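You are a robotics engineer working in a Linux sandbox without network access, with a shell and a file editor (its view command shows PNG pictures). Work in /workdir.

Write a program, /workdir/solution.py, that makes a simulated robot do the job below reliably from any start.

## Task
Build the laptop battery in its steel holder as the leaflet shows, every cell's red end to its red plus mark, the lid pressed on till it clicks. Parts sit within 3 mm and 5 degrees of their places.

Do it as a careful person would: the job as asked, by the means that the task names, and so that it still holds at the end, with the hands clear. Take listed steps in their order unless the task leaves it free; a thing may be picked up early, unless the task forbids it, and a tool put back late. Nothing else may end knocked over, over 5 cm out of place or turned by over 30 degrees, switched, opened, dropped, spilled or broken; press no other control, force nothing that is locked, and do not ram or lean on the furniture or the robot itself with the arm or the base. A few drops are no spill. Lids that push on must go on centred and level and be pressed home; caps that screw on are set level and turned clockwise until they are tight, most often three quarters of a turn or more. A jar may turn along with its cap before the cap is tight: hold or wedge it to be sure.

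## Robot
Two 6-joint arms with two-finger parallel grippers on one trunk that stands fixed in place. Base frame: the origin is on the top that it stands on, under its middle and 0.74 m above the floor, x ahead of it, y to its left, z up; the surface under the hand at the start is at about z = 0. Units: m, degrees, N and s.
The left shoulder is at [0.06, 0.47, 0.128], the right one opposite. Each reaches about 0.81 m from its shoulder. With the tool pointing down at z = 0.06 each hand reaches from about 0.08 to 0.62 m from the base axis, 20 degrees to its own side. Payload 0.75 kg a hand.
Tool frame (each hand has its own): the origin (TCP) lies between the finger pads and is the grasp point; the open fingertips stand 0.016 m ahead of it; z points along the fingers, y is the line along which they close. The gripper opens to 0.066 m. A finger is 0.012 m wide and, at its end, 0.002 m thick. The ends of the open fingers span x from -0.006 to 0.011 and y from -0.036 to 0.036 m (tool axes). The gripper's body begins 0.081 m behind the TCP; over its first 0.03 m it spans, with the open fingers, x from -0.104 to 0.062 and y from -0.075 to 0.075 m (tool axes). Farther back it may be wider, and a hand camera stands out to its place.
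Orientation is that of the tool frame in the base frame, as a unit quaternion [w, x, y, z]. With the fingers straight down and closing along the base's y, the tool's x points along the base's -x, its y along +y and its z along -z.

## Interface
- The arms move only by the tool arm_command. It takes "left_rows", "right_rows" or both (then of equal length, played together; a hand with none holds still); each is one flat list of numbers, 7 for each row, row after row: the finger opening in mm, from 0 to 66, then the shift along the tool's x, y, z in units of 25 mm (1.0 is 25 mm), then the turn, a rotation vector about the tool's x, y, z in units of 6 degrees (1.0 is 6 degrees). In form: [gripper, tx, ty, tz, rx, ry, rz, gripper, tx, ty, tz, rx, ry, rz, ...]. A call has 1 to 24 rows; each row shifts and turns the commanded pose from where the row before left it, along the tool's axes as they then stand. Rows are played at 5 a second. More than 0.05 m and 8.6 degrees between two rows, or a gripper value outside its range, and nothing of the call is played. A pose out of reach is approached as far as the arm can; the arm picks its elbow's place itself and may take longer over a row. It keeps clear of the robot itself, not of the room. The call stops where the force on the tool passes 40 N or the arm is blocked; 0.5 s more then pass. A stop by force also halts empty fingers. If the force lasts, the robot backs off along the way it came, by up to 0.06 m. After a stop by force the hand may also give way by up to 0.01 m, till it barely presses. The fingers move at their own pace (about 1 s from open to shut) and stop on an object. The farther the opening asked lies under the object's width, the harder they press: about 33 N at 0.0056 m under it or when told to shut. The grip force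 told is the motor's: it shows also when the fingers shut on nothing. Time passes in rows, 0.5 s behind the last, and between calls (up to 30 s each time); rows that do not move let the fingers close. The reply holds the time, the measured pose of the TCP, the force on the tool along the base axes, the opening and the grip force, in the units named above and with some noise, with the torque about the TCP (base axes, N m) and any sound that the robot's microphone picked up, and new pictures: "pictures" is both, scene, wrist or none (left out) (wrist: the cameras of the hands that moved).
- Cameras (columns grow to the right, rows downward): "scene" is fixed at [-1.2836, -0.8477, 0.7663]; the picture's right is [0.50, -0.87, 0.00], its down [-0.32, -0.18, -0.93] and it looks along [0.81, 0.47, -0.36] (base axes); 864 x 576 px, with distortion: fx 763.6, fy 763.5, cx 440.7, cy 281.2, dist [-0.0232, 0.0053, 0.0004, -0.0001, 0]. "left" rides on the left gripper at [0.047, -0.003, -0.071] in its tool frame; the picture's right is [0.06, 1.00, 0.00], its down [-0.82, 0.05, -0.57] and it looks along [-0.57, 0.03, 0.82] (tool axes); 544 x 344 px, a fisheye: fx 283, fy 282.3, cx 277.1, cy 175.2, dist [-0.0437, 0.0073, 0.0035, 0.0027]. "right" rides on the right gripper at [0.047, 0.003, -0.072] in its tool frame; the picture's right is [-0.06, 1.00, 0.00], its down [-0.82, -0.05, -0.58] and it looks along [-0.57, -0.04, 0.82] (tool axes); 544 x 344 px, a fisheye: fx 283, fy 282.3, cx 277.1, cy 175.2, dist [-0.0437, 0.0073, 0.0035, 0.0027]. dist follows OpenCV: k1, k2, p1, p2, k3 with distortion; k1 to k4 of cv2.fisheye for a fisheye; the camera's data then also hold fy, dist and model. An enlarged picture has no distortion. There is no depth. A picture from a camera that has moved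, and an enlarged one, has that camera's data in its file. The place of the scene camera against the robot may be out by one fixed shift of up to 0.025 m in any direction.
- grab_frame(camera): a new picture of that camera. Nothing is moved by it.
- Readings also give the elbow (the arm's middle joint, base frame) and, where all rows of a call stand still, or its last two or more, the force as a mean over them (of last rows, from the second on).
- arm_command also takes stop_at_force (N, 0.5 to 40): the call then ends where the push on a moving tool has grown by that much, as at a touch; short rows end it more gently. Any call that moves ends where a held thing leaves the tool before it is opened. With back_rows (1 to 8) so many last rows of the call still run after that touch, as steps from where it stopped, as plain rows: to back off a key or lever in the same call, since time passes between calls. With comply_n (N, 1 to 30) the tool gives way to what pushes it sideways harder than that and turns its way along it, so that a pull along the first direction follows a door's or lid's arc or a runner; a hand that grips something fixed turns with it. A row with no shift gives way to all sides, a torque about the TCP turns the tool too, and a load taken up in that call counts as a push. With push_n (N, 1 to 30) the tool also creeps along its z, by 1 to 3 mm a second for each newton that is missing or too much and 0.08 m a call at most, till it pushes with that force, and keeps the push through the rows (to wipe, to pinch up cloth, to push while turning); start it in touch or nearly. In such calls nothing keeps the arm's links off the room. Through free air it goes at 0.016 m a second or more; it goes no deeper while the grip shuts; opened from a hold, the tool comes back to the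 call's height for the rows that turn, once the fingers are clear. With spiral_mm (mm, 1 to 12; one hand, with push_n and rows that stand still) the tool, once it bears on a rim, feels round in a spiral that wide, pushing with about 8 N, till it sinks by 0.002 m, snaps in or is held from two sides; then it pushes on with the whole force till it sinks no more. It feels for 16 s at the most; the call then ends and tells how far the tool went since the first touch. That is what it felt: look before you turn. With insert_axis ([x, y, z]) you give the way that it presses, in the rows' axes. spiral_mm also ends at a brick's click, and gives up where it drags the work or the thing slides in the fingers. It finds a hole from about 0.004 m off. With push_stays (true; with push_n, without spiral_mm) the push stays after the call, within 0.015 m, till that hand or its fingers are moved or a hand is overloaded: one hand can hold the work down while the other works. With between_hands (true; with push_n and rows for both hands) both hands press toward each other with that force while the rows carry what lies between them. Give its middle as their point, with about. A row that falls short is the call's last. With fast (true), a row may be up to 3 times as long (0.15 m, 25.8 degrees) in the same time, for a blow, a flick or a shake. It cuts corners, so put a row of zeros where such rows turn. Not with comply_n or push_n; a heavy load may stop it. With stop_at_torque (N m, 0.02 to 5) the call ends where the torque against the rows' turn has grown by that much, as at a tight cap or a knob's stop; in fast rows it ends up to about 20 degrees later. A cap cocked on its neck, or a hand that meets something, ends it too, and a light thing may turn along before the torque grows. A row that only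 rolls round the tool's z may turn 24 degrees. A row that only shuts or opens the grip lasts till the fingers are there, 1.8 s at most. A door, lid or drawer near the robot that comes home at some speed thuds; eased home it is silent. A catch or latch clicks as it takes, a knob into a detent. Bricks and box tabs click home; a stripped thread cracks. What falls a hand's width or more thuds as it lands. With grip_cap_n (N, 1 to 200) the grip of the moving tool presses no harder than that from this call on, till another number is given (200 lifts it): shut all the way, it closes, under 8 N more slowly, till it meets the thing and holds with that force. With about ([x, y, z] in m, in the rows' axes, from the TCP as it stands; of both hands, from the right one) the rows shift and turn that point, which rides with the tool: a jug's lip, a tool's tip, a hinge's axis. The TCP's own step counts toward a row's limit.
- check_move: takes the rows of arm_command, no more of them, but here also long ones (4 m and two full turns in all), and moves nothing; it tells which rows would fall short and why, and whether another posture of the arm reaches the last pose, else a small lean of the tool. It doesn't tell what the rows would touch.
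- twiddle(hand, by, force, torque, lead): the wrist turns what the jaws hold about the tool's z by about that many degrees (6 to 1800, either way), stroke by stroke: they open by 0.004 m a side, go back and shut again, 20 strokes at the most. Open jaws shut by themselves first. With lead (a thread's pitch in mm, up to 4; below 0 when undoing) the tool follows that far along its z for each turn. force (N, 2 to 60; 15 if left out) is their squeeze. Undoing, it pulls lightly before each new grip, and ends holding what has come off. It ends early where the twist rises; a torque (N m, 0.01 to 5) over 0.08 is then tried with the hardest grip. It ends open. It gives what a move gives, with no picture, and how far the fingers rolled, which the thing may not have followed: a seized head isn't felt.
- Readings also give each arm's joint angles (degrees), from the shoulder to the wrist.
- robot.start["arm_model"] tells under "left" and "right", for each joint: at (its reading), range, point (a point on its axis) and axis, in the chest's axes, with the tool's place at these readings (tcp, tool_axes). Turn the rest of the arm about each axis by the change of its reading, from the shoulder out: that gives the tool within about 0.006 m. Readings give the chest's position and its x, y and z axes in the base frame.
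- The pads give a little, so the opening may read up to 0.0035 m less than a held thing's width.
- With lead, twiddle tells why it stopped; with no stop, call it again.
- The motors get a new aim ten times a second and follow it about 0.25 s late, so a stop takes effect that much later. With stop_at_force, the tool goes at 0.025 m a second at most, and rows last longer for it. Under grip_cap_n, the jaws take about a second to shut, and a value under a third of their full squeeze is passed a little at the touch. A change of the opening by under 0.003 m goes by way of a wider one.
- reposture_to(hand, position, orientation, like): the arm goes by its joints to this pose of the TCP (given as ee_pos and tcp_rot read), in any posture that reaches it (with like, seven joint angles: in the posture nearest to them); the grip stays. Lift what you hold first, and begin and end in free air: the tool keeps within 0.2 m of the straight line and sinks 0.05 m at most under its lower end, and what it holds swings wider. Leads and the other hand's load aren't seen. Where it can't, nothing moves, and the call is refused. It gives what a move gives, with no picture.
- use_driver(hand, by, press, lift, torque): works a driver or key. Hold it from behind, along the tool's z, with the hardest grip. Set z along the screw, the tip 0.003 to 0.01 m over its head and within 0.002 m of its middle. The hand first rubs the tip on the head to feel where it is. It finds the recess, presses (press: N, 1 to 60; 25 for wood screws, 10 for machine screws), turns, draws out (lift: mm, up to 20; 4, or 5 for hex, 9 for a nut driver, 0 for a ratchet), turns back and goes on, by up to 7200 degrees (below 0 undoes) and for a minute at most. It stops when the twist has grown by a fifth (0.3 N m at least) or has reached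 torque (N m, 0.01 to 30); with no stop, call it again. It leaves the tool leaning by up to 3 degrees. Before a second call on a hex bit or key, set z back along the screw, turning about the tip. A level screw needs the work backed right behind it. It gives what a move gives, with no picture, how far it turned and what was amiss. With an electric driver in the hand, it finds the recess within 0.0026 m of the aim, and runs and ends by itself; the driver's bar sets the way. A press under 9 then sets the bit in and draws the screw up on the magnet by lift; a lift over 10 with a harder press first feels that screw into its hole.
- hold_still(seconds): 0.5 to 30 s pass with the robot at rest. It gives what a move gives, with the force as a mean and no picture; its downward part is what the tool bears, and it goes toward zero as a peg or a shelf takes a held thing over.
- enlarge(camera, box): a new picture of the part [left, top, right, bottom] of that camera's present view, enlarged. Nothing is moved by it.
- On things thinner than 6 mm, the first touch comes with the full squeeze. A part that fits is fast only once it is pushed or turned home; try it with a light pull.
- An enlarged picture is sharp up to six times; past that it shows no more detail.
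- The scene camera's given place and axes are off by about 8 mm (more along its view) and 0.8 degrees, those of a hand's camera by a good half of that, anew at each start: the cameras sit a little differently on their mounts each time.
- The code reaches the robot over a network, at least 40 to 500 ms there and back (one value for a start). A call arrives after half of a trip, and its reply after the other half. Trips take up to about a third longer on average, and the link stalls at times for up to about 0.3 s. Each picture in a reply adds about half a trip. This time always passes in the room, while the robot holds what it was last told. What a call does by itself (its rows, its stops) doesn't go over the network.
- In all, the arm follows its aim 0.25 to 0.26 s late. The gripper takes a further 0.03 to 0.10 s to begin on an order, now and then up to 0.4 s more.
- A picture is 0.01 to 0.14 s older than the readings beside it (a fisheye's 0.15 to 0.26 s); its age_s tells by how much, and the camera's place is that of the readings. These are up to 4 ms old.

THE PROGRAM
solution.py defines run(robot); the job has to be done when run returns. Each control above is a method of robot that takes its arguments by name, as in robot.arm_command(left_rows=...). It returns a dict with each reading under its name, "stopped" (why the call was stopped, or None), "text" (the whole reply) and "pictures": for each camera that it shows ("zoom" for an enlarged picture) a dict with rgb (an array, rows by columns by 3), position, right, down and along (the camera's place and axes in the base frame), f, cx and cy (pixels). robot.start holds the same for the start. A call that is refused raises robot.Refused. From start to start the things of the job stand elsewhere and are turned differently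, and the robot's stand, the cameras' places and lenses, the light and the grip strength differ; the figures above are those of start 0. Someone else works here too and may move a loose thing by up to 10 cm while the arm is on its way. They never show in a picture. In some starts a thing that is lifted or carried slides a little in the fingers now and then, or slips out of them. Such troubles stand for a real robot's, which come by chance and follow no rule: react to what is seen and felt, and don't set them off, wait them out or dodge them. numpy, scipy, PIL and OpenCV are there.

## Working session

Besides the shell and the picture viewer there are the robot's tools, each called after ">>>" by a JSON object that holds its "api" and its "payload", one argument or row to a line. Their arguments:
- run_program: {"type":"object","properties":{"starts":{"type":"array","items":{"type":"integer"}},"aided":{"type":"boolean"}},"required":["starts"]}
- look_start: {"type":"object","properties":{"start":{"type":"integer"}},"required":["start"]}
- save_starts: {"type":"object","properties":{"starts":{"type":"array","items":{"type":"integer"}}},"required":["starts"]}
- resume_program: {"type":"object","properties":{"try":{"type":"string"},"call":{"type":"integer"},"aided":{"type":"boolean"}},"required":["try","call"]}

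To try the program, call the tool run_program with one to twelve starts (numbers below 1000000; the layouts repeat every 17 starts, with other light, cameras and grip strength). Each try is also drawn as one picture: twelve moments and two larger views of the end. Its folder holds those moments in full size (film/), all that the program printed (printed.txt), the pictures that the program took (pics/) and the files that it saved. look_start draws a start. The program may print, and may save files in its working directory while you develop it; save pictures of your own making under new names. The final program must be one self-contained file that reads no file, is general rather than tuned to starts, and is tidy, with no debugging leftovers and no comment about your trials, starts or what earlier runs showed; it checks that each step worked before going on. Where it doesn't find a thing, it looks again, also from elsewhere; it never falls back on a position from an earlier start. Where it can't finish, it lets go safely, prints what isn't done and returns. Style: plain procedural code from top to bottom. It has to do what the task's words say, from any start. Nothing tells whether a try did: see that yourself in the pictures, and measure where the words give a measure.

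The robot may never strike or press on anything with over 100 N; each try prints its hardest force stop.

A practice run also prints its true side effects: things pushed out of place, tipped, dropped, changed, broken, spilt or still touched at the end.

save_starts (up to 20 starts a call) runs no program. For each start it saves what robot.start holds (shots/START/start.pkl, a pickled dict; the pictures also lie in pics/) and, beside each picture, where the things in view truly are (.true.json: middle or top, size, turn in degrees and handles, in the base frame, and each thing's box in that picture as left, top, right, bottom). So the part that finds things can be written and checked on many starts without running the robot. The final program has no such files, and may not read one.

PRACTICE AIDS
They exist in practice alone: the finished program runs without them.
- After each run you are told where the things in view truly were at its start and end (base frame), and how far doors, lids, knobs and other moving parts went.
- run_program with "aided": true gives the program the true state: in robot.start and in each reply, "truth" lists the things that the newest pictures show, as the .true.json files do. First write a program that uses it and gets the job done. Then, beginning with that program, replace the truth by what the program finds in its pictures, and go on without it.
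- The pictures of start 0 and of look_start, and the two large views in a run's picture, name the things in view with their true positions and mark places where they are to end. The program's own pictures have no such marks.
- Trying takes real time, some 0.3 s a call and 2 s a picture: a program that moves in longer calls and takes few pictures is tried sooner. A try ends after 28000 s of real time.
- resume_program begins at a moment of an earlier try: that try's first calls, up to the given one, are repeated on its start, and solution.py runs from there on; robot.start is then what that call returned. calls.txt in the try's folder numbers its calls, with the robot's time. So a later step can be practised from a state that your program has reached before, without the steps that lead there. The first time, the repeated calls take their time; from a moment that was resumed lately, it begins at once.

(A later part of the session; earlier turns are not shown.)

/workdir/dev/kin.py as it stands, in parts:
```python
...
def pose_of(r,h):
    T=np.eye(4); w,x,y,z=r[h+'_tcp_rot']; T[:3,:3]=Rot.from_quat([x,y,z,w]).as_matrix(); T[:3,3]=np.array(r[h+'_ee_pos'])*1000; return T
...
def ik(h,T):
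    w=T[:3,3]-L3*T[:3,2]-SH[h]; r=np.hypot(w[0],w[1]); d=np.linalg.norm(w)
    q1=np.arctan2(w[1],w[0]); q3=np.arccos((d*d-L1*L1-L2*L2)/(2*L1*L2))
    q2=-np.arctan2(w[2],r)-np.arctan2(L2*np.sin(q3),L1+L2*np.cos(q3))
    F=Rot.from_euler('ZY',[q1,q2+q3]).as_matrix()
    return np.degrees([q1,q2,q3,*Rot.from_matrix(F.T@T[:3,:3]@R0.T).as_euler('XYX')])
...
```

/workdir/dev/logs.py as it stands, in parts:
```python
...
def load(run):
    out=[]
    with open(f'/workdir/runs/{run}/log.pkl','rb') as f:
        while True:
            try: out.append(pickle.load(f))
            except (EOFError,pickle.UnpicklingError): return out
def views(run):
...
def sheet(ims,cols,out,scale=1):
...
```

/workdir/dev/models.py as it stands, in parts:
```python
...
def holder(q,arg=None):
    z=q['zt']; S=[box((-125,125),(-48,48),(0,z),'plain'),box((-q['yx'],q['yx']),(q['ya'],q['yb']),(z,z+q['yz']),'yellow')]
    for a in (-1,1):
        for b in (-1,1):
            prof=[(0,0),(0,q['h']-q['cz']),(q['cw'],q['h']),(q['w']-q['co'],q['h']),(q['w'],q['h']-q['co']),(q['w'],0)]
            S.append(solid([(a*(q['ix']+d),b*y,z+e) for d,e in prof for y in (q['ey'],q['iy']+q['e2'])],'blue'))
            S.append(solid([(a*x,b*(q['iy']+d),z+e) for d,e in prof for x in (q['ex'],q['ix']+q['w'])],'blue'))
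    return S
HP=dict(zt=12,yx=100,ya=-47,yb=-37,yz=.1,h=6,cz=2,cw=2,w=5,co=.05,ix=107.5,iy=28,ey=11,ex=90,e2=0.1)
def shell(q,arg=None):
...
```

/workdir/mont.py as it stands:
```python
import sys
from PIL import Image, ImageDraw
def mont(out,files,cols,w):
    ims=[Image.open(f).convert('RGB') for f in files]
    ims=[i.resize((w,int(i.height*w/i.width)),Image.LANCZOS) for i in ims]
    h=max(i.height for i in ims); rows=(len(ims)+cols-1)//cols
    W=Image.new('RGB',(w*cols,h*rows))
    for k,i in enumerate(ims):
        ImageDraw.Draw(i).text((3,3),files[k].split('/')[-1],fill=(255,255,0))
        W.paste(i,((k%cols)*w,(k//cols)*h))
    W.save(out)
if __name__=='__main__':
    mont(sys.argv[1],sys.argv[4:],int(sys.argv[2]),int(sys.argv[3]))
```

View /workdir/start0/pics/000_scene.png

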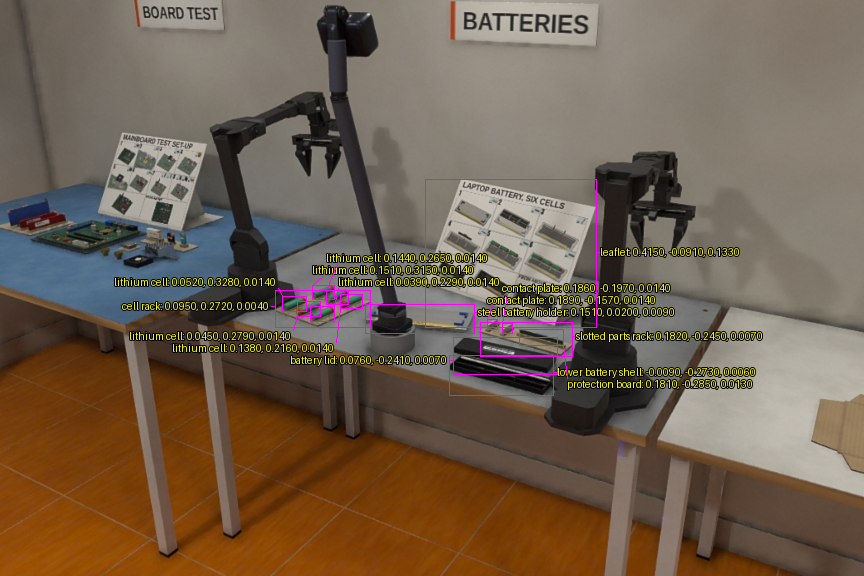

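```bash
cd /workdir && ls -t pics | head -40; cat shots/0/pics/000_scene.true.json | python3 -c "
import json,sys
for t in json.load(sys.stdin): print(t)
" | cut -c1-400; cat dev/ba.py dev/prep.py dev/ba2.py; python3 -c "
import pickle
d=pickle.load(open('dev/ba4.pkl','rb'))
print({k:round(v,2) for k,v in d[0].items()}); print({k:round(v,2) for k,v in d[2].items()})
"
```

```text
m1.png
m2.png
ba_c.png
ba_r.png
ba_l.png
ba_s.png
ba_h.png
m3.png
time_s
things
from vis import *; from logs import *; from kin import pose_of
from scipy.optimize import least_squares
def ba(model, par, free, V, reaches=(6,3,2), prior=None, verbose=True):
    """V: list of dict(pics,T,others,arg,[sigma,T0]); model(par,arg)->solids"""
    for reach in reaches:
        for v in V:
            S=model(par,v.get('arg')); v['obs']=[]
            for p in v['pics']:
                o=outline(p,v['T'],S,v.get('others',[]))
                if o is None or not len(o['P']): continue
                uv=project(p,moved(v['T'],o['P'])); rr=max(3,round(reach*(p['f']/283)**(1 if reach>3 else .5)))
                off,st=find_edges(p,uv,o['N'],o['tint'],rr)
                o.update(p=p,at=uv+off[:,None]*o['N'],w=np.clip((st-1)/3,0,1),rr=rr)
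                base=np.cumsum([0]+[len(s['points']) for s in S]); R=np.array(o['rows'])
                o['ia']=(base[R[:,0].astype(int)]+R[:,1]).astype(int); o['ib']=(base[R[:,0].astype(int)]+R[:,2]).astype(int); o['t']=R[:,3:4]
                v['obs'].append(o)
        U=[v for v in V if v['obs']]
        for f in (1,.6,.4,.25,.2):
            cache={}
            def pts(k,arg):
                if (k,arg) not in cache:
                    q=dict(par)
                    if k: q[k]+=1e-3
                    cache[k,arg]=np.vstack([s['points'] for s in model(q,arg)])
                return cache[k,arg]
            def res(v,T,X): return np.concatenate([((project(o['p'],moved(T,X[o['ia']]*(1-o['t'])+X[o['ib']]*o['t']))-o['at'])*o['N']).sum(1) for o in v['obs']])
            n=len(free); H=np.zeros((n+6*len(U),)*2); g=np.zeros(len(H))
            for i,v in enumerate(U):
                X=pts(None,v.get('arg')); r=res(v,v['T'],X)
                J=np.stack([(res(v,v['T'],pts(k,v.get('arg')))-r)/1e-3 for k in free]+[(res(v,v['T']@from_twist(1e-3*e),X)-r)/1e-3 for e in np.eye(6)],1)
                w=np.concatenate([o['w'] for o in v['obs']])/(1+(r/(f*np.concatenate([np.full(len(o['w']),o['rr']) for o in v['obs']])))**2)**2
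                idx=np.r_[np.arange(n),n+6*i+np.arange(6)]
                H[np.ix_(idx,idx)]+=J.T@(w[:,None]*J); g[idx]+=J.T@(w*r)
                if 'sigma' in v:
                    k=idx[n:]; H[k,k]+=1/np.array(v['sigma'])**2; g[k]+=to_twist(inv(v['T0'])@v['T'])/np.array(v['sigma'])**2
                v['rms']=np.sqrt((w*r*r).sum()/w.sum()); v['inl']=np.mean(w>.3)
            H+=np.eye(len(H))*0.3
            d=-np.linalg.solve(H,g)
            for k,x in zip(free,d): par[k]+=x
            for i,v in enumerate(U): v['T']=v['T']@from_twist(d[n+6*i:n+6*i+6])
        for v in U:
            X=np.vstack([s['points'] for s in model(par,v.get('arg'))])
            for o in v['obs']: o['P']=X[o['ia']]*(1-o['t'])+X[o['ib']]*o['t']
    sd=np.sqrt(np.diag(inv(H)))
    if verbose:
        print(', '.join(f'{k}={par[k]:.2f}({s:.2f})' for k,s in zip(free,sd))); print('rms',np.array([v['rms'] for v in U]),'inl',np.array([v['inl'] for v in U]))
    return par
from models import *
ALL=[]
for s in (0,1,2,7,9,10):
    V=views(f'008_start{s}'); tool={}
    for h in ('left','right'):
        v=[v for v in V if v['hand']==h][5]
        T0=inv(camera_pose(v['pics'][0]))@pose_of(v['reading'],h); tool[h]=find_tool(v['pics'],T0,66); print(s,h,to_twist(inv(T0)@tool[h]))
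    for v in V:
        h=v['hand']; v['s']=s; v['tool']=tool[h]; v['others']=[(tool[h],fingers(1000*v['reading'][h+'_opening']))]
        spec={'holder':('steel battery holder',holder(HP),14,['blue','yellow']),'lower battery shell':('lower battery shell',shell(SP),5,['red','black']),'battery lid':('battery lid',lid(LP),12,['black']),
              'slotted parts rack':('slotted parts rack',rack(RP),5,['tan']),'plate':('slotted parts rack',rack(RP),5,['tan'])}.get(v['tag'])
        if v['tag'] in('cells','cell'):
            R=true_pose(v['truth']['cell rack'][0]); arg=[]
            for t in v['truth']['lithium cell']:
                w=to_twist(inv(R)@true_pose(t)); arg.append((round(w[0]/50)*50,round(w[1]/50)*50,round(w[5]/90)*90))
            v['arg']=tuple(arg); spec=('cell rack',crack(CP,arg),16,['green','red'])
        if not spec: continue
        name,S,z,tints=spec; t=v['truth'][name][0]; p=v['pics'][0]; cam=camera_pose(p)
        sc,W=match(p,cam,z,S,np.array(t['centre'])*1000,45,t['yaw']+np.arange(-10,11,2),tints,finger_mask(p,v['others']))
        T,obs,inl=fit([p],inv(cam)@W,S,v['others'],[20,20,15,4,4,6],(20,14,10,8,5,3))
        v.update(T=T,name=name,W=true_pose(t),obs=obs,inl=inl); ALL.append(v)
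        print('  ',h,v['tag'],round(float(sc),2),round(inl,2),to_twist(inv(v['W'])@cam@T))
pickle.dump(ALL,open('all.pkl','wb'))
sheet([draw(v['pics'][0],v['T'],v['obs']) for v in ALL if v['s']==7][2:20],3,'m1.png')
from models import *
import sys
ALL=pickle.load(open('all.pkl','rb'))
sel=lambda n:[v for v in ALL if v['name']==n]
w=sys.argv[1]
if w=='h':
    V=sel('steel battery holder')
    def hm(q,a):
        S=holder(q); c=.5; S[0]=solid(box_points((-125,125),(-48,48),(c,q['zt']-c))+box_points((-125+c,125-c),(-48+c,48-c),(0,q['zt'])),'plain'); return S
    P=ba(hm,HP,['ya','yb','h','w','ix','iy','ey','ex','cz','cw'],V,(6,4,3,2))
if w=='s':
    V=sel('lower battery shell'); P=ba(shell,SP,'zf sl we wi wa wb wz y1 y2 pitch ra rb rw px py pl pw pl2 pw2 ma mb my mw W'.split(),V,(6,5,4,3,2,2))
if w=='l':
    V=sel('battery lid'); LP.update(a=-33,b=23); P=ba(lid,LP,'W a b ya yb'.split(),V,(6,4,3,2))
if w=='r':
    V=sel('slotted parts rack'); P=ba(rack,RP,'W H x1 x2 pt pl ph bx by bl bt bh ca cb cy0 cy cz'.split(),V,(6,4,3,2))
if w=='c':
    V=sel('cell rack'); P=ba(crack,CP,'L W z a m b r r2'.split(),V,(4,3,2))
pickle.dump((P,V),open(f'ba_{w}.pkl','wb'))
sheet([draw(p,v['T'],v['obs']) for v in V for p in v['pics'][1:]][:6],3,f'ba_{w}.png')
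{'zf': np.float64(1.81), 'L': 107, 'W': np.float64(27.66), 'H': np.float64(12.15), 't': 1.5, 'c': 0.5, 'sl': np.float64(57.56), 'we': 105.5, 'wi': np.float64(17.99), 'wa': np.float64(21.15), 'wb': np.float64(25.69), 'wz': np.float64(9.12), 'iz': 10, 'rz': 7, 'y1': np.float64(-16.12), 'y2': np.float64(6.02), 'pitch': np.float64(72.38), 'ra': np.float64(16.36), 'rb': np.float64(30.92), 'rw': np.float64(6.4), 'px': np.float64(23.58), 'py': np.float64(0.8), 'pl': np.float64(4.69), 'pw': np.float64(1.0), 'pl2': np.float64(4.74), 'pw2': np.float64(1.03), 'ma': np.float64(-26.99), 'mb': np.float64(-22.65), 'my': np.float64(1.77), 'mw': np.float64(1.03)}
{'L': 105, 'W': np.float64(29.9), 'H': np.float64(3.46), 'x1': np.float64(-88.32), 'x2': np.float64(-48.15), 'pt': np.float64(1.76), 'pl': np.float64(19.68), 'ph': np.float64(17.05), 'bx': np.float64(40.04), 'by': np.float64(0.48), 'bl': np.float64(54.86), 'bt': np.float64(1.2), 'bh': np.float64(20.94), 'ca': np.float64(-9.59), 'cb': np.float64(9.96), 'cy0': np.float64(0.84), 'cy': np.float64(5.64), 'cz0': np.float64(13.58), 'cz': np.float64(21.33)}
```

```bash
cd /workdir/dev && cat > show.py <<'E'
from logs import *
V=views('009_start0')
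ims=[V[0]['pics'][0]['rgb'],V[7]['pics'][0]['rgb'],V[11]['pics'][0]['rgb'],V[0]['pics'][1]['rgb'],V[3]['pics'][1]['rgb'],V[11]['pics'][1]['rgb']]
ims=[(255*np.clip(i/255*1.3,0,1)**.6).astype(np.uint8) for i in ims]
sheet(ims,3,'m1.png')
E
python3 show.py; ls ../runs/00[2-5]*/pics | head -80
```

```text
../runs/002_start3/pics:
000_left.json
000_left.png
000_right.json
000_right.png
000_scene.json
000_scene.png
001_zoom.json
001_zoom.png
002_zoom.json
002_zoom.png
003_zoom.json
003_zoom.png
004_zoom.json
004_zoom.png
005_zoom.json
005_zoom.png
006_zoom.json
006_zoom.png
007_zoom.json
007_zoom.png
008_zoom.json
008_zoom.png
009_zoom.json
009_zoom.png
010_zoom.json
010_zoom.png
011_zoom.json
011_zoom.png
012_zoom.json
012_zoom.png
013_zoom.json
013_zoom.png
014_zoom.json
014_zoom.png
015_zoom.json
015_zoom.png

../runs/003_start3/pics:
000_left.json
000_left.png
000_right.json
000_right.png
000_scene.json
000_scene.png

../runs/004_start3/pics:
000_left.json
000_left.png
000_right.json
000_right.png
000_scene.json
000_scene.png
059_right.json
059_right.png
059_scene.json
059_scene.png
060_zoom.json
060_zoom.png
061_zoom.json
061_zoom.png
062_zoom.json
062_zoom.png
063_zoom.json
063_zoom.png

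../runs/005_start3/pics:
000_left.json
000_left.png
000_right.json
000_right.png
000_scene.json
000_scene.png
005_right.json
005_right.png
006_zoom.json
006_zoom.png
007_zoom.json
007_zoom.png
010_right.json
```

View /workdir/pics/m1.png

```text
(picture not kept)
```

```bash
cd /workdir && python3 mont.py pics/m2.png 3 544 runs/004_start3/pics/059_right.png runs/004_start3/pics/06[0-3]_zoom.png; python3 -c "
import json
for t in json.load(open('shots/0/pics/000_scene.true.json'))['things']: print(t)
" | cut -c1-330
```

```text
{'name': 'steel battery holder', 'centre': [0.151, 0.02, 0.009], 'size': [0.25, 0.096, 0.018], 'yaw': -74.0, 'tilt': 0, 'foot_top_z': [0.0, 0.018], 'box': [365, 304, 474, 333]}
{'name': 'lower battery shell', 'centre': [-0.009, -0.273, 0.006], 'size': [0.214, 0.055, 0.012], 'yaw': -90.0, 'tilt': 0, 'foot_top_z': [0.0, 0.012], 'box': [449, 355, 553, 395]}
{'name': 'contact plate', 'centre': [0.189, -0.157, 0.014], 'size': [0.004, 0.04, 0.017], 'yaw': -95.0, 'tilt': 0, 'foot_top_z': [0.005, 0.022], 'box': [487, 319, 497, 329]}
{'name': 'contact plate', 'centre': [0.186, -0.197, 0.014], 'size': [0.004, 0.04, 0.017], 'yaw': -95.0, 'tilt': 0, 'foot_top_z': [0.005, 0.022], 'box': [502, 323, 512, 333]}
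{'name': 'protection board', 'centre': [0.181, -0.285, 0.013], 'size': [0.11, 0.006, 0.017], 'yaw': -95.0, 'tilt': 1, 'foot_top_z': [0.005, 0.022], 'box': [519, 329, 563, 345]}
{'name': 'lithium cell', 'centre': [0.052, 0.328, 0.014], 'size': [0.065, 0.018, 0.018], 'yaw': -8.0, 'tilt': 0, 'foot_top_z': [0.005, 0.023], 'box': [282, 296, 306, 311]}
{'name': 'lithium cell', 'centre': [0.045, 0.279, 0.014], 'size': [0.065, 0.018, 0.018], 'yaw': 172.0, 'tilt': 0, 'foot_top_z': [0.005, 0.023], 'box': [297, 301, 320, 316]}
{'name': 'lithium cell', 'centre': [0.039, 0.229, 0.014], 'size': [0.065, 0.018, 0.018], 'yaw': -8.0, 'tilt': 0, 'foot_top_z': [0.005, 0.023], 'box': [310, 306, 334, 321]}
{'name': 'lithium cell', 'centre': [0.151, 0.315, 0.014], 'size': [0.065, 0.018, 0.018], 'yaw': -8.0, 'tilt': 0, 'foot_top_z': [0.005, 0.023], 'box': [312, 285, 334, 299]}
{'name': 'lithium cell', 'centre': [0.144, 0.265, 0.014], 'size': [0.065, 0.018, 0.018], 'yaw': -8.0, 'tilt': 0, 'foot_top_z': [0.005, 0.023], 'box': [326, 290, 348, 304]}
{'name': 'lithium cell', 'centre': [0.138, 0.216, 0.014], 'size': [0.065, 0.018, 0.018], 'yaw': 172.0, 'tilt': 0, 'foot_top_z': [0.005, 0.023], 'box': [340, 294, 362, 308]}
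{'name': 'battery lid', 'centre': [0.076, -0.241, 0.007], 'size': [0.218, 0.059, 0.014], 'yaw': -86.0, 'tilt': 0, 'foot_top_z': [0.0, 0.014], 'box': [453, 337, 557, 374]}
{'name': 'slotted parts rack', 'centre': [0.182, -0.245, 0.007], 'size': [0.21, 0.06, 0.013], 'yaw': -95.0, 'tilt': 0, 'foot_top_z': [0.0, 0.013], 'box': [480, 322, 572, 356]}
{'name': 'leaflet', 'centre': [0.415, -0.091, 0.133], 'size': [0.42, 0.193, 0.265], 'yaw': -102.0, 'tilt': 0, 'foot_top_z': [0.0, 0.265], 'box': [425, 179, 596, 327]}
{'name': 'cell rack', 'centre': [0.095, 0.272, 0.004], 'size': [0.15, 0.184, 0.008], 'yaw': -98.0, 'tilt': 0, 'foot_top_z': [0.0, 0.008], 'box': [275, 290, 370, 327]}
```

View /workdir/pics/m2.png

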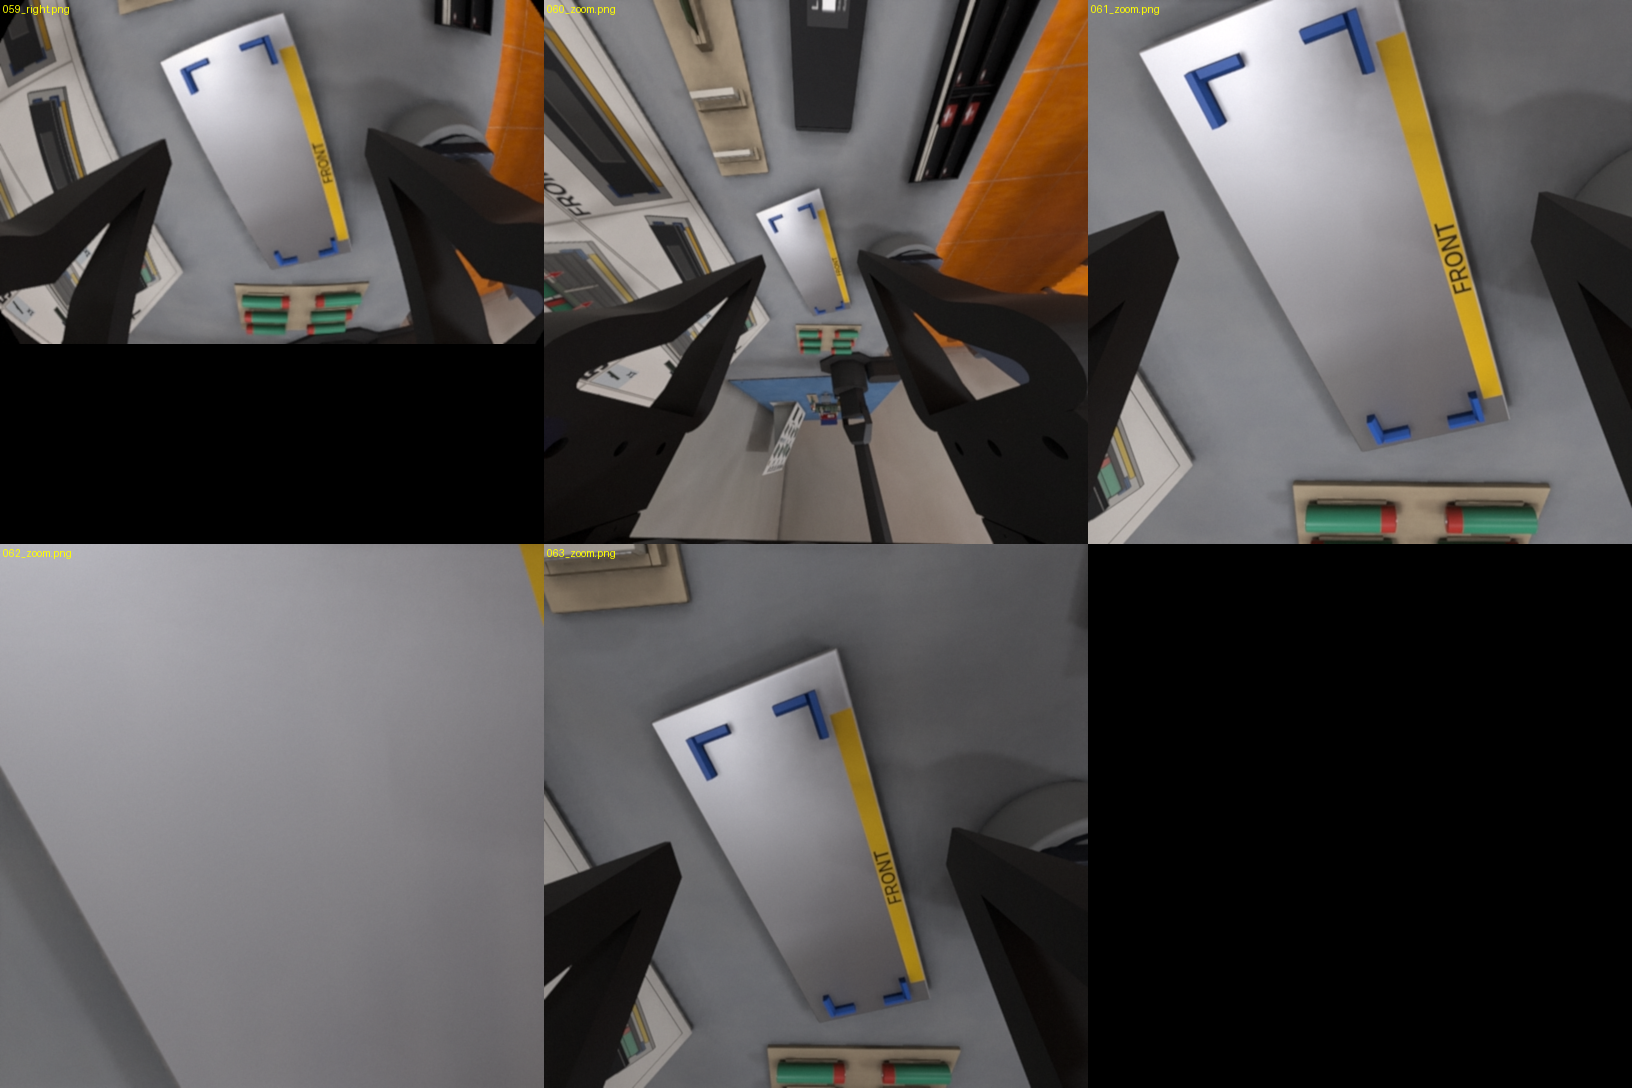

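```bash
cd /workdir && ls runs/005_start3/pics/*.png | tr '\n' ' '; python3 mont.py pics/m2.png 8 200 runs/005_start3/pics/*zoom.png runs/002_start3/pics/*zoom.png
```

```text
runs/005_start3/pics/000_left.png runs/005_start3/pics/000_right.png runs/005_start3/pics/000_scene.png runs/005_start3/pics/005_right.png runs/005_start3/pics/006_zoom.png runs/005_start3/pics/007_zoom.png runs/005_start3/pics/010_right.png runs/005_start3/pics/011_zoom.png runs/005_start3/pics/012_zoom.png runs/005_start3/pics/016_right.png runs/005_start3/pics/017_zoom.png runs/005_start3/pics/018_zoom.png runs/005_start3/pics/021_right.png runs/005_start3/pics/022_zoom.png runs/005_start3/pics/023_zoom.png runs/005_start3/pics/027_right.png runs/005_start3/pics/028_zoom.png runs/005_start3/pics/029_zoom.png runs/005_start3/pics/032_right.png runs/005_start3/pics/033_zoom.png runs/005_start3/pics/034_zoom.png runs/005_start3/pics/038_right.png runs/005_start3/pics/039_zoom.png runs/005_start3/pics/040_zoom.png runs/005_start3/pics/043_right.png runs/005_start3/pics/044_zoom.png runs/005_start3/pics/045_zoom.png runs/005_start3/pics/049_right.png runs/005_start3/pics/050_zoom.png runs/005_start3/pics/051_zoom.png runs/005_start3/pics/054_right.png runs/005_start3/pics/055_zoom.png runs/005_start3/pics/056_zoom.png runs/005_start3/pics/061_right.png runs/005_start3/pics/062_zoom.png runs/005_start3/pics/063_zoom.png runs/005_start3/pics/068_right.png runs/005_start3/pics/069_zoom.png runs/005_start3/pics/073_right.png runs/005_start3/pics/074_zoom.png runs/005_start3/pics/079_right.png runs/005_start3/pics/080_zoom.png runs/005_start3/pics/085_right.png runs/005_start3/pics/086_zoom.png runs/005_start3/pics/090_right.png runs/005_start3/pics/091_zoom.png 
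```

View /workdir/pics/m2.png

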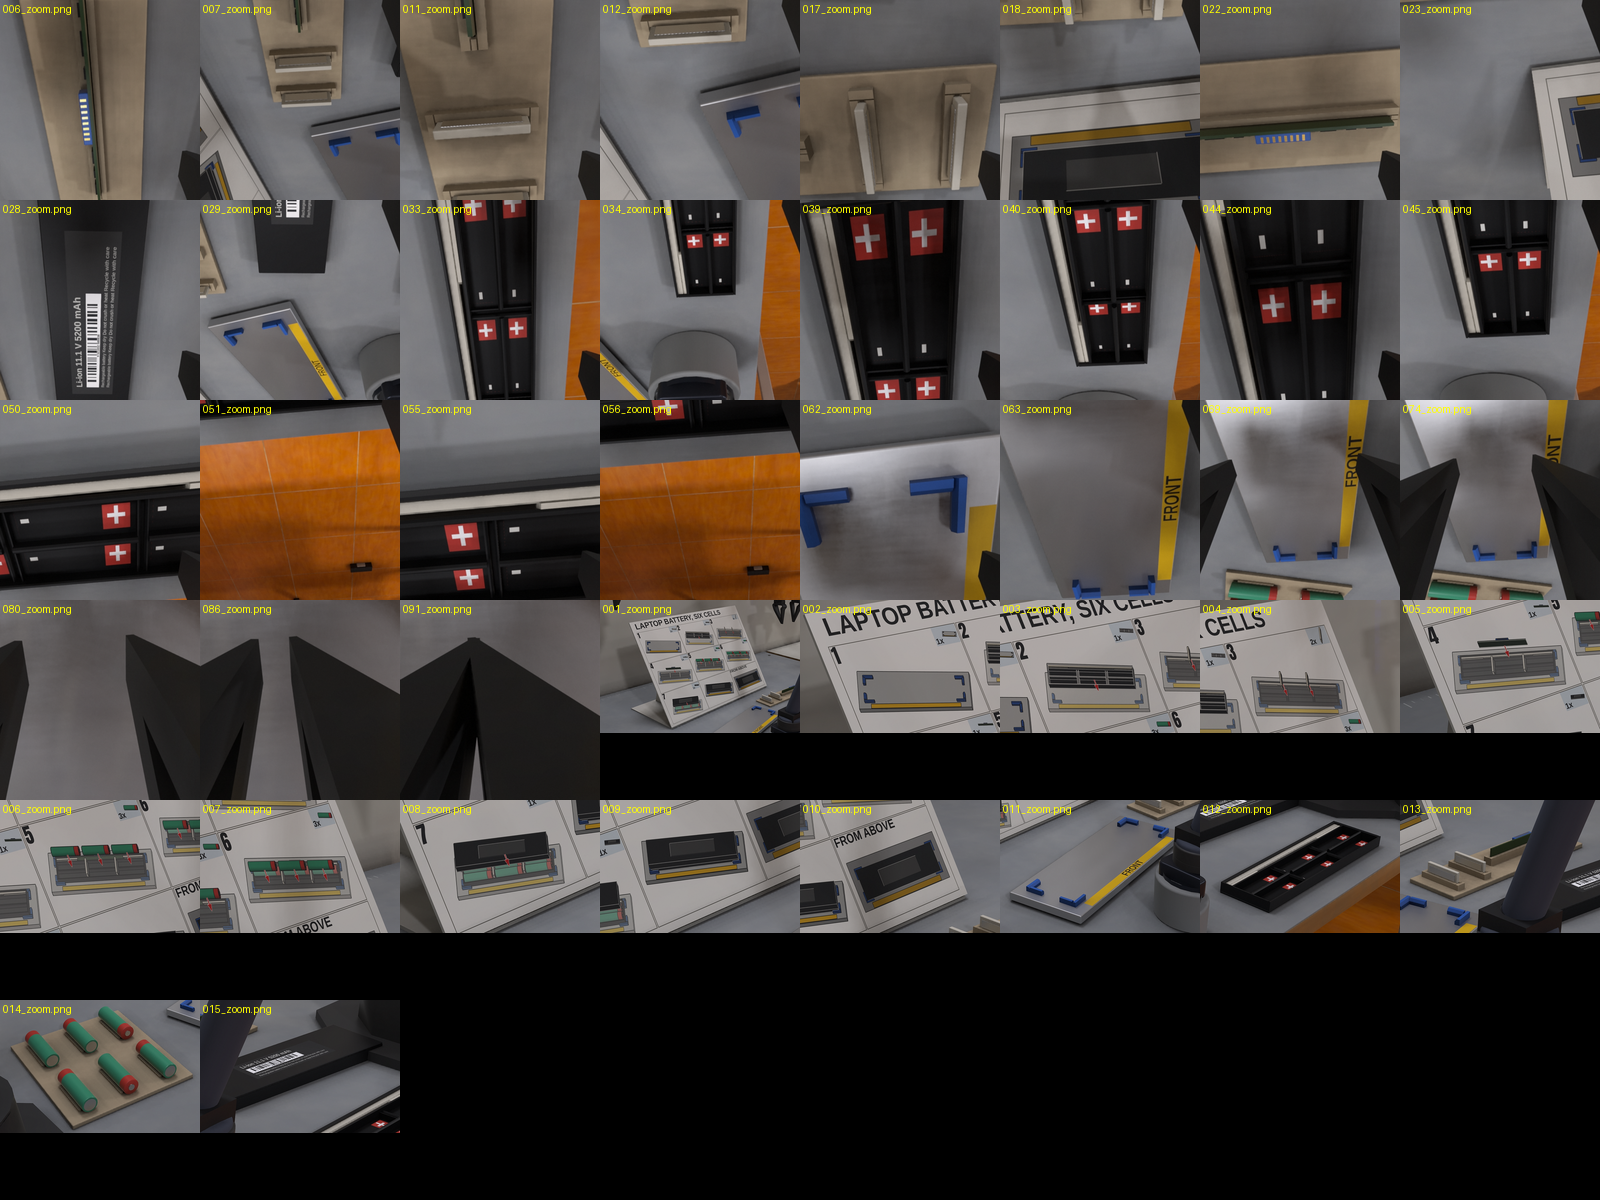

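```bash
cd /workdir/dev && export OMP_NUM_THREADS=1 OPENBLAS_NUM_THREADS=1 && cat > jo.py <<'E'
from models import *
from kin import ik, fk
ALL=pickle.load(open('all.pkl','rb'))
D=[]
Hq=dict(HP,ya=-46.8,yb=-35.85,ix=107.45,iy=28.35,w=4.5,h=6.2,ey=12.2,ex=91.8)
Sq=pickle.load(open('ba4.pkl','rb'))[0]
for v in ALL:
    if v['inl']<.5: continue
    T=v['T']
    S={'steel battery holder':holder(Hq),'lower battery shell':shell(Sq)}.get(v['name'])
    if S: T=fit(v['pics'],T,S,v['others'],[20,20,15,4,4,6],(8,5,3,2))[0]
    D.append(dict(s=v['s'],h=v['hand'],name=v['name'],T=T,W=v['W'],tool=v['tool'],read=pose_of(v['reading'],v['hand'])))
pickle.dump(D,open('jo.pkl','wb'))
E
python3 jo.py; cat > jo2.py <<'E'
from models import *
from kin import ik, fk
D=pickle.load(open('jo.pkl','rb'))
for s in (0,2,7,1):
  for h in ('left','right'):
    print(s,h)
    for v in D:
        if v['s']==s and v['h']==h:
            M=v['W']@inv(v['T'])@v['tool']; q=ik(h,v['read']); dq=(ik(h,M)-q+180)%360-180
            print('  ',v['name'][-6:].ljust(7),v['read'][:3,3].round(),'dq',dq.round(1),'dp',(M[:3,3]-v['read'][:3,3]).round(1))
E
python3 jo2.py | head -90
```

```text
0 left
   holder  [156.  30. 215.] dq [ 0.6 -1.2  1.9 -2.  -1.8 -2.6] dp [-0.5 -0.3 -1. ]
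   holder  [131. 107. 142.] dq [ 0.4 -0.8  1.  -1.7 -1.4 -2.5] dp [-3.  -0.1  0.1]
   holder  [131. 109.  69.] dq [ 0.6 -0.8  1.  -2.1 -1.4 -2. ] dp [-2.3  0.1  0.3]
   holder  [154.  26.  53.] dq [ 0.5 -0.7  0.8 -2.  -1.1 -2. ] dp [-2.3 -0.7  1.4]
   holder  [155.  25.  54.] dq [-0.  -0.7  0.9 -1.  -1.1 -3.1] dp [-3.4 -0.4  1.2]
   holder  [182.  24.  73.] dq [ 0.1 -1.   1.5 -1.5 -2.1 -2.7] dp [-3.5 -1.2  0.9]
   l rack  [ 98. 275. 125.] dq [ 0.  -0.9  0.4 -1.5 -0.7 -3.2] dp [-4.6 -1.2  0.8]
   l rack  [ 51. 282.  58.] dq [-0.6 -1.3  0.8 -1.2 -1.  -3.9] dp [-5.6  0.7  0.6]
0 right
   holder  [151. -32. 214.] dq [ 0.1  1.9 -2.4 -2.   1.8 -0.1] dp [ 4.7  1.  -2.9]
   holder  [176. -67. 140.] dq [ 0.8  0.9 -0.7 -2.7  0.8  0.7] dp [ 3.2 -0.2 -3. ]
   holder  [156.  14.  53.] dq [ 0.7  1.2 -1.3 -2.8  1.4  0.6] dp [ 3.   0.  -3.1]
   holder  [156.  15.  53.] dq [ 0.7  0.6 -0.1 -2.7  0.2  0.9] dp [ 2.9 -1.  -4.1]
   holder  [182.  16.  71.] dq [ 0.9  1.  -1.1 -2.6  1.2  0.9] dp [ 1.4 -0.2 -3.3]
    shell  [  -5. -282.  127.] dq [ -8.8  -1.    1.8   1.7  -0.7 -12.4] dp [24.4 -0.1 -3.7]
    shell  [  -3. -274.   55.] dq [ 0.8  0.5 -0.2 -2.8  0.9  0.1] dp [ 5.5 -0.3 -0.5]
   ry lid  [  78. -255.  125.] dq [-0.1  0.7 -0.6 -2.2  0.8 -1. ] dp [8.  0.8 1. ]
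   ry lid  [  80. -242.   55.] dq [-2.1 -0.5  0.6  0.1  1.  -4.3] dp [ 7.4 -7.8 -0.6]
   s rack  [ 183. -257.  128.] dq [-0.5  0.6 -0.7 -1.8  0.8 -1.2] dp [ 8.  -2.3  1.7]
   s rack  [ 186. -246.   57.] dq [-0.1  0.5 -0.6 -1.8  1.2 -0.7] dp [ 4.7 -3.2  0.4]
   s rack  [ 192. -182.   61.] dq [ 2.8  0.3 -0.  -5.5  0.2  4.4] dp [ 0.6  0.2 -0.6]
2 left
   holder  [153.  31. 214.] dq [ 0.9 -0.6  1.9 -3.6 -1.6 -1. ] dp [-3.1 -1.  -5.2]
   holder  [153.  96. 142.] dq [ 0.7 -0.4  1.1 -3.1 -1.2 -1.1] dp [-6.  -0.1 -2.7]
   holder  [154.  97.  69.] dq [ 0.5 -0.6  1.4 -2.7 -1.6 -1.5] dp [-4.9  1.1 -2.5]
   holder  [143.  14.  54.] dq [ 0.8 -0.1  0.7 -3.  -0.7 -0.9] dp [-3.3  0.5 -2.3]
   holder  [142.  14.  54.] dq [ 0.5 -0.7  1.7 -2.4 -1.7 -1.5] dp [-3.9  1.7 -2.7]
   holder  [167.  11.  72.] dq [ 0.6 -0.9  2.1 -2.9 -2.3 -1.2] dp [-5.   0.8 -2.8]
   l rack  [136. 284. 129.] dq [-0.  -0.6  0.6 -2.7 -0.5 -1.9] dp [-8.8 -2.3 -0.5]
   l rack  [ 90. 290.  61.] dq [-0.8 -0.9  0.9 -2.3 -0.7 -2.9] dp [-9.2  0.9 -1. ]
2 right
   holder  [153. -33. 223.] dq [-0.4 -2.3  3.4  4.  -3.5 -1.4] dp [-8.2  2.4 -0. ]
   holder  [128. -83. 148.] dq [-0.4 -1.4  1.4  3.9 -2.5 -1.9] dp [-9.9  3.7  3.1]
   holder  [127. -81.  76.] dq [-1.   2.  -3.3  5.   0.5 -3.3] dp [-5.9 17.4  2.6]
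   holder  [140.   4.  62.] dq [-0.6 -1.2  1.2  4.3 -2.4 -2.4] dp [-8.1  4.9  4.4]
   holder  [140.   6.  62.] dq [-0.6 -1.   1.1  4.2 -2.5 -2.2] dp [-8.1  6.   3.3]
   holder  [165.   6.  80.] dq [-0.5 -1.7  2.1  4.1 -3.3 -2. ] dp [-8.8  4.8  4.2]
    shell  [  -1. -290.  133.] dq [-0.  -1.7  0.5  4.7 -1.8 -1.4] dp [-16.5  -0.    3.9]
    shell  [  -1. -279.   62.] dq [ 1.  -1.7  0.7  4.  -2.2 -0.5] dp [-15.7  -0.3   3.1]
   ry lid  [  84. -289.  131.] dq [ 0.5 -1.4  0.5  4.2 -1.7 -0.2] dp [-16.2   3.9   0.5]
   ry lid  [  85. -273.   64.] dq [-1.8 -2.2  1.1  6.2 -1.5 -4.1] dp [-10.9   2.7   3.4]
   s rack  [ 188. -289.  130.] dq [ 2.5 -3.   2.6  2.6 -2.8  2.5] dp [-18.2   4.9  -2.3]
   s rack  [ 190. -277.   61.] dq [ 0.2 -2.4  1.7  3.3 -2.2 -0.5] dp [-8.4  5.1  2.8]
   s rack  [ 187. -215.   66.] dq [ 1.3 -2.2  1.9  2.1 -3.3  1.4] dp [-10.3   7.1   2.8]
7 left
   holder  [152.  30. 216.] dq [-0.  -1.3  2.1 -1.2 -1.8  3.6] dp [-3.4 -0.3 -0.2]
   holder  [123. 106. 143.] dq [-0.  -0.4  0.3 -1.2 -0.8  4. ] dp [-3.9 -2.   1. ]
   holder  [122. 106.  70.] dq [-0.1 -0.3  0.3 -1.1 -1.   3.8] dp [-3.8 -2.3  0.5]
   holder  [150.  26.  55.] dq [ 0.1 -0.2  0.  -1.4 -0.6  4.2] dp [-3.2 -2.8  1.7]
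   holder  [150.  25.  56.] dq [-0.2 -1.   1.7 -1.  -2.4  3.4] dp [-4.5 -1.   0.1]
   holder  [178.  24.  74.] dq [-0.  -0.3  0.3 -1.4 -0.9  4. ] dp [-4.1 -3.3  1.1]
   l rack  [171. 266. 129.] dq [-0.1 -0.5  0.  -1.2 -0.2  3.3] dp [-3.5 -2.7  2. ]
   l rack  [124. 262.  61.] dq [-0.8 -0.6  0.1 -0.9 -0.4  2.5] dp [-5.1 -2.9  1.8]
7 right
   holder  [152. -33. 222.] dq [-0.3  1.1 -1.8 -1.3  1.3 -2.1] dp [ 6.  -0.1 -0. ]
   holder  [176. -63. 147.] dq [-0.   0.5 -0.5 -1.4  0.8 -2.3] dp [ 4.8 -1.5 -0.6]
   holder  [176. -62.  77.] dq [ 0.3  0.1 -0.1 -1.8  0.4 -1.8] dp [ 3.1 -1.8 -0.4]
   holder  [149.  18.  61.] dq [ 0.4  0.6 -1.1 -1.9  1.3 -1.8] dp [2.7 0.2 0.9]
   holder  [149.  18.  61.] dq [ 0.5 -0.3  0.6 -2.  -0.3 -1.4] dp [ 2.3 -1.7 -0. ]
   holder  [176.  19.  83.] dq [ 0.5  0.2 -0.3 -1.8  0.5 -1.4] dp [ 1.4 -0.6  0.2]
    shell  [   2. -184.  128.] dq [-0.1 -0.9  0.5 -1.8  0.3 -2.6] dp [ 7.1 -2.4  2.8]
    shell  [   4. -169.   58.] dq [ 0.5 -0.8  0.6 -2.1  0.1 -1.9] dp [ 4.1 -2.3  1.7]
   ry lid  [ 124. -273.  127.] dq [-1.2 -0.1 -0.2 -1.4  0.5 -3.5] dp [ 8.6 -2.6  2.1]
   ry lid  [ 125. -258.   61.] dq [-3.  -1.3  1.   0.7  0.9 -6.7] dp [  6.4 -10.9   0.6]
   s rack  [ 214. -261.  130.] dq [-0.8  0.4 -0.8 -1.3  0.8 -3.5] dp [ 7.7 -2.6  2.8]
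   s rack  [ 216. -246.   62.] dq [-0.9  0.5 -0.8 -0.5  1.5 -4.2] dp [ 4.3 -4.   0.7]
   s rack  [ 210. -184.   66.] dq [ 2.4 -0.8  0.9 -4.4 -0.9  1.5] dp [-1.3 -1.   0.5]
1 left
   holder  [152.  30. 222.] dq [-0.3  1.1 -0.6  2.9  1.5  1.8] dp [ 5.3  3.1 -3.7]
   holder  [197.  41. 148.] dq [-0.   1.5 -1.3  2.4  2.3  1.7] dp [ 7.5  4.1 -4.4]
   holder  [179. -43.  61.] dq [-0.1  1.6 -1.7  2.7  2.7  1.5] dp [ 7.2  4.8 -4.9]
   holder  [179. -43.  62.] dq [-0.1  0.9 -0.5  2.7  1.5  1.6] dp [ 7.5  5.8 -5.7]
   holder  [207. -44.  81.] dq [-0.3  1.4 -1.5  2.5  2.2  1.6] dp [ 5.3  4.1 -4.9]
    shell  [249. 243. 131.] dq [-0.4  0.4 -0.4  3.   1.7  1.1] dp [5.6 6.  3.6]
    shell  [251. 229.  59.] dq [-0.3  0.4 -0.3  3.1  1.3  1.1] dp [ 4.1  7.1 -0.9]
   ry lid  [166. 248. 126.] dq [-0.7  0.6 -0.3  3.2  1.6  0.8] dp [6.8 5.  2. ]
   ry lid  [166. 232.  60.] dq [-0.4 -1.2  1.5  4.5  0.9 -0. ] dp [ 5.5 14.4 -0.7]
   s rack  [ -8. 209. 126.] dq [ 3.  -0.2  1.2  0.9  0.6  5.6] dp [18.   4.8 -2.8]
   s rack  [ -7. 194.  59.] dq [ 2.8 -0.2  1.2 -0.5  0.3  6. ] dp [13.8  5.4 -3.9]
   s rack  [  2. 133.  66.] dq [-0.4  1.1 -0.6  3.1  2.   0.9] dp [ 8.   2.9 -3.5]
1 right
   holder  [151. -31. 215.] dq [ 0.5  0.1 -0.3 -0.4 -0.8  1.3] dp [-2.1  4.  -0.5]
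   holder  [ 160. -132.  144.] dq [ 0.5 -0.2  0.  -0.3 -1.   1.1] dp [-1.1  3.8  0.9]
   holder  [ 160. -132.   72.] dq [ 1.4  2.9 -4.  -1.4  1.4  2.9] dp [ 0.1 17.2 -0.1]
   holder  [183. -49.  56.] dq [ 0.6  0.1 -0.7 -0.5 -0.2  1.3] dp [-1.8  5.1  2.3]
   holder  [182. -48.  57.] dq [ 0.6 -0.5  0.7 -0.5 -1.8  1.1] dp [-1.8  3.7  0.7]
   holder  [206. -48.  76.] dq [ 0.7 -0.1 -0.1 -0.4 -0.9  1.3] dp [-2.3  4.9  1.5]
   l rack  [ 164. -308.  130.] dq [ 0.9 -0.4 -0.1 -0.2 -0.6  1.5] dp [-0.6  3.3  1.8]
   l rack  [ 216. -320.   62.] dq [ 2.3 -1.1  0.7 -1.5 -1.   3.5] dp [-2.9  3.5  1.4]
```

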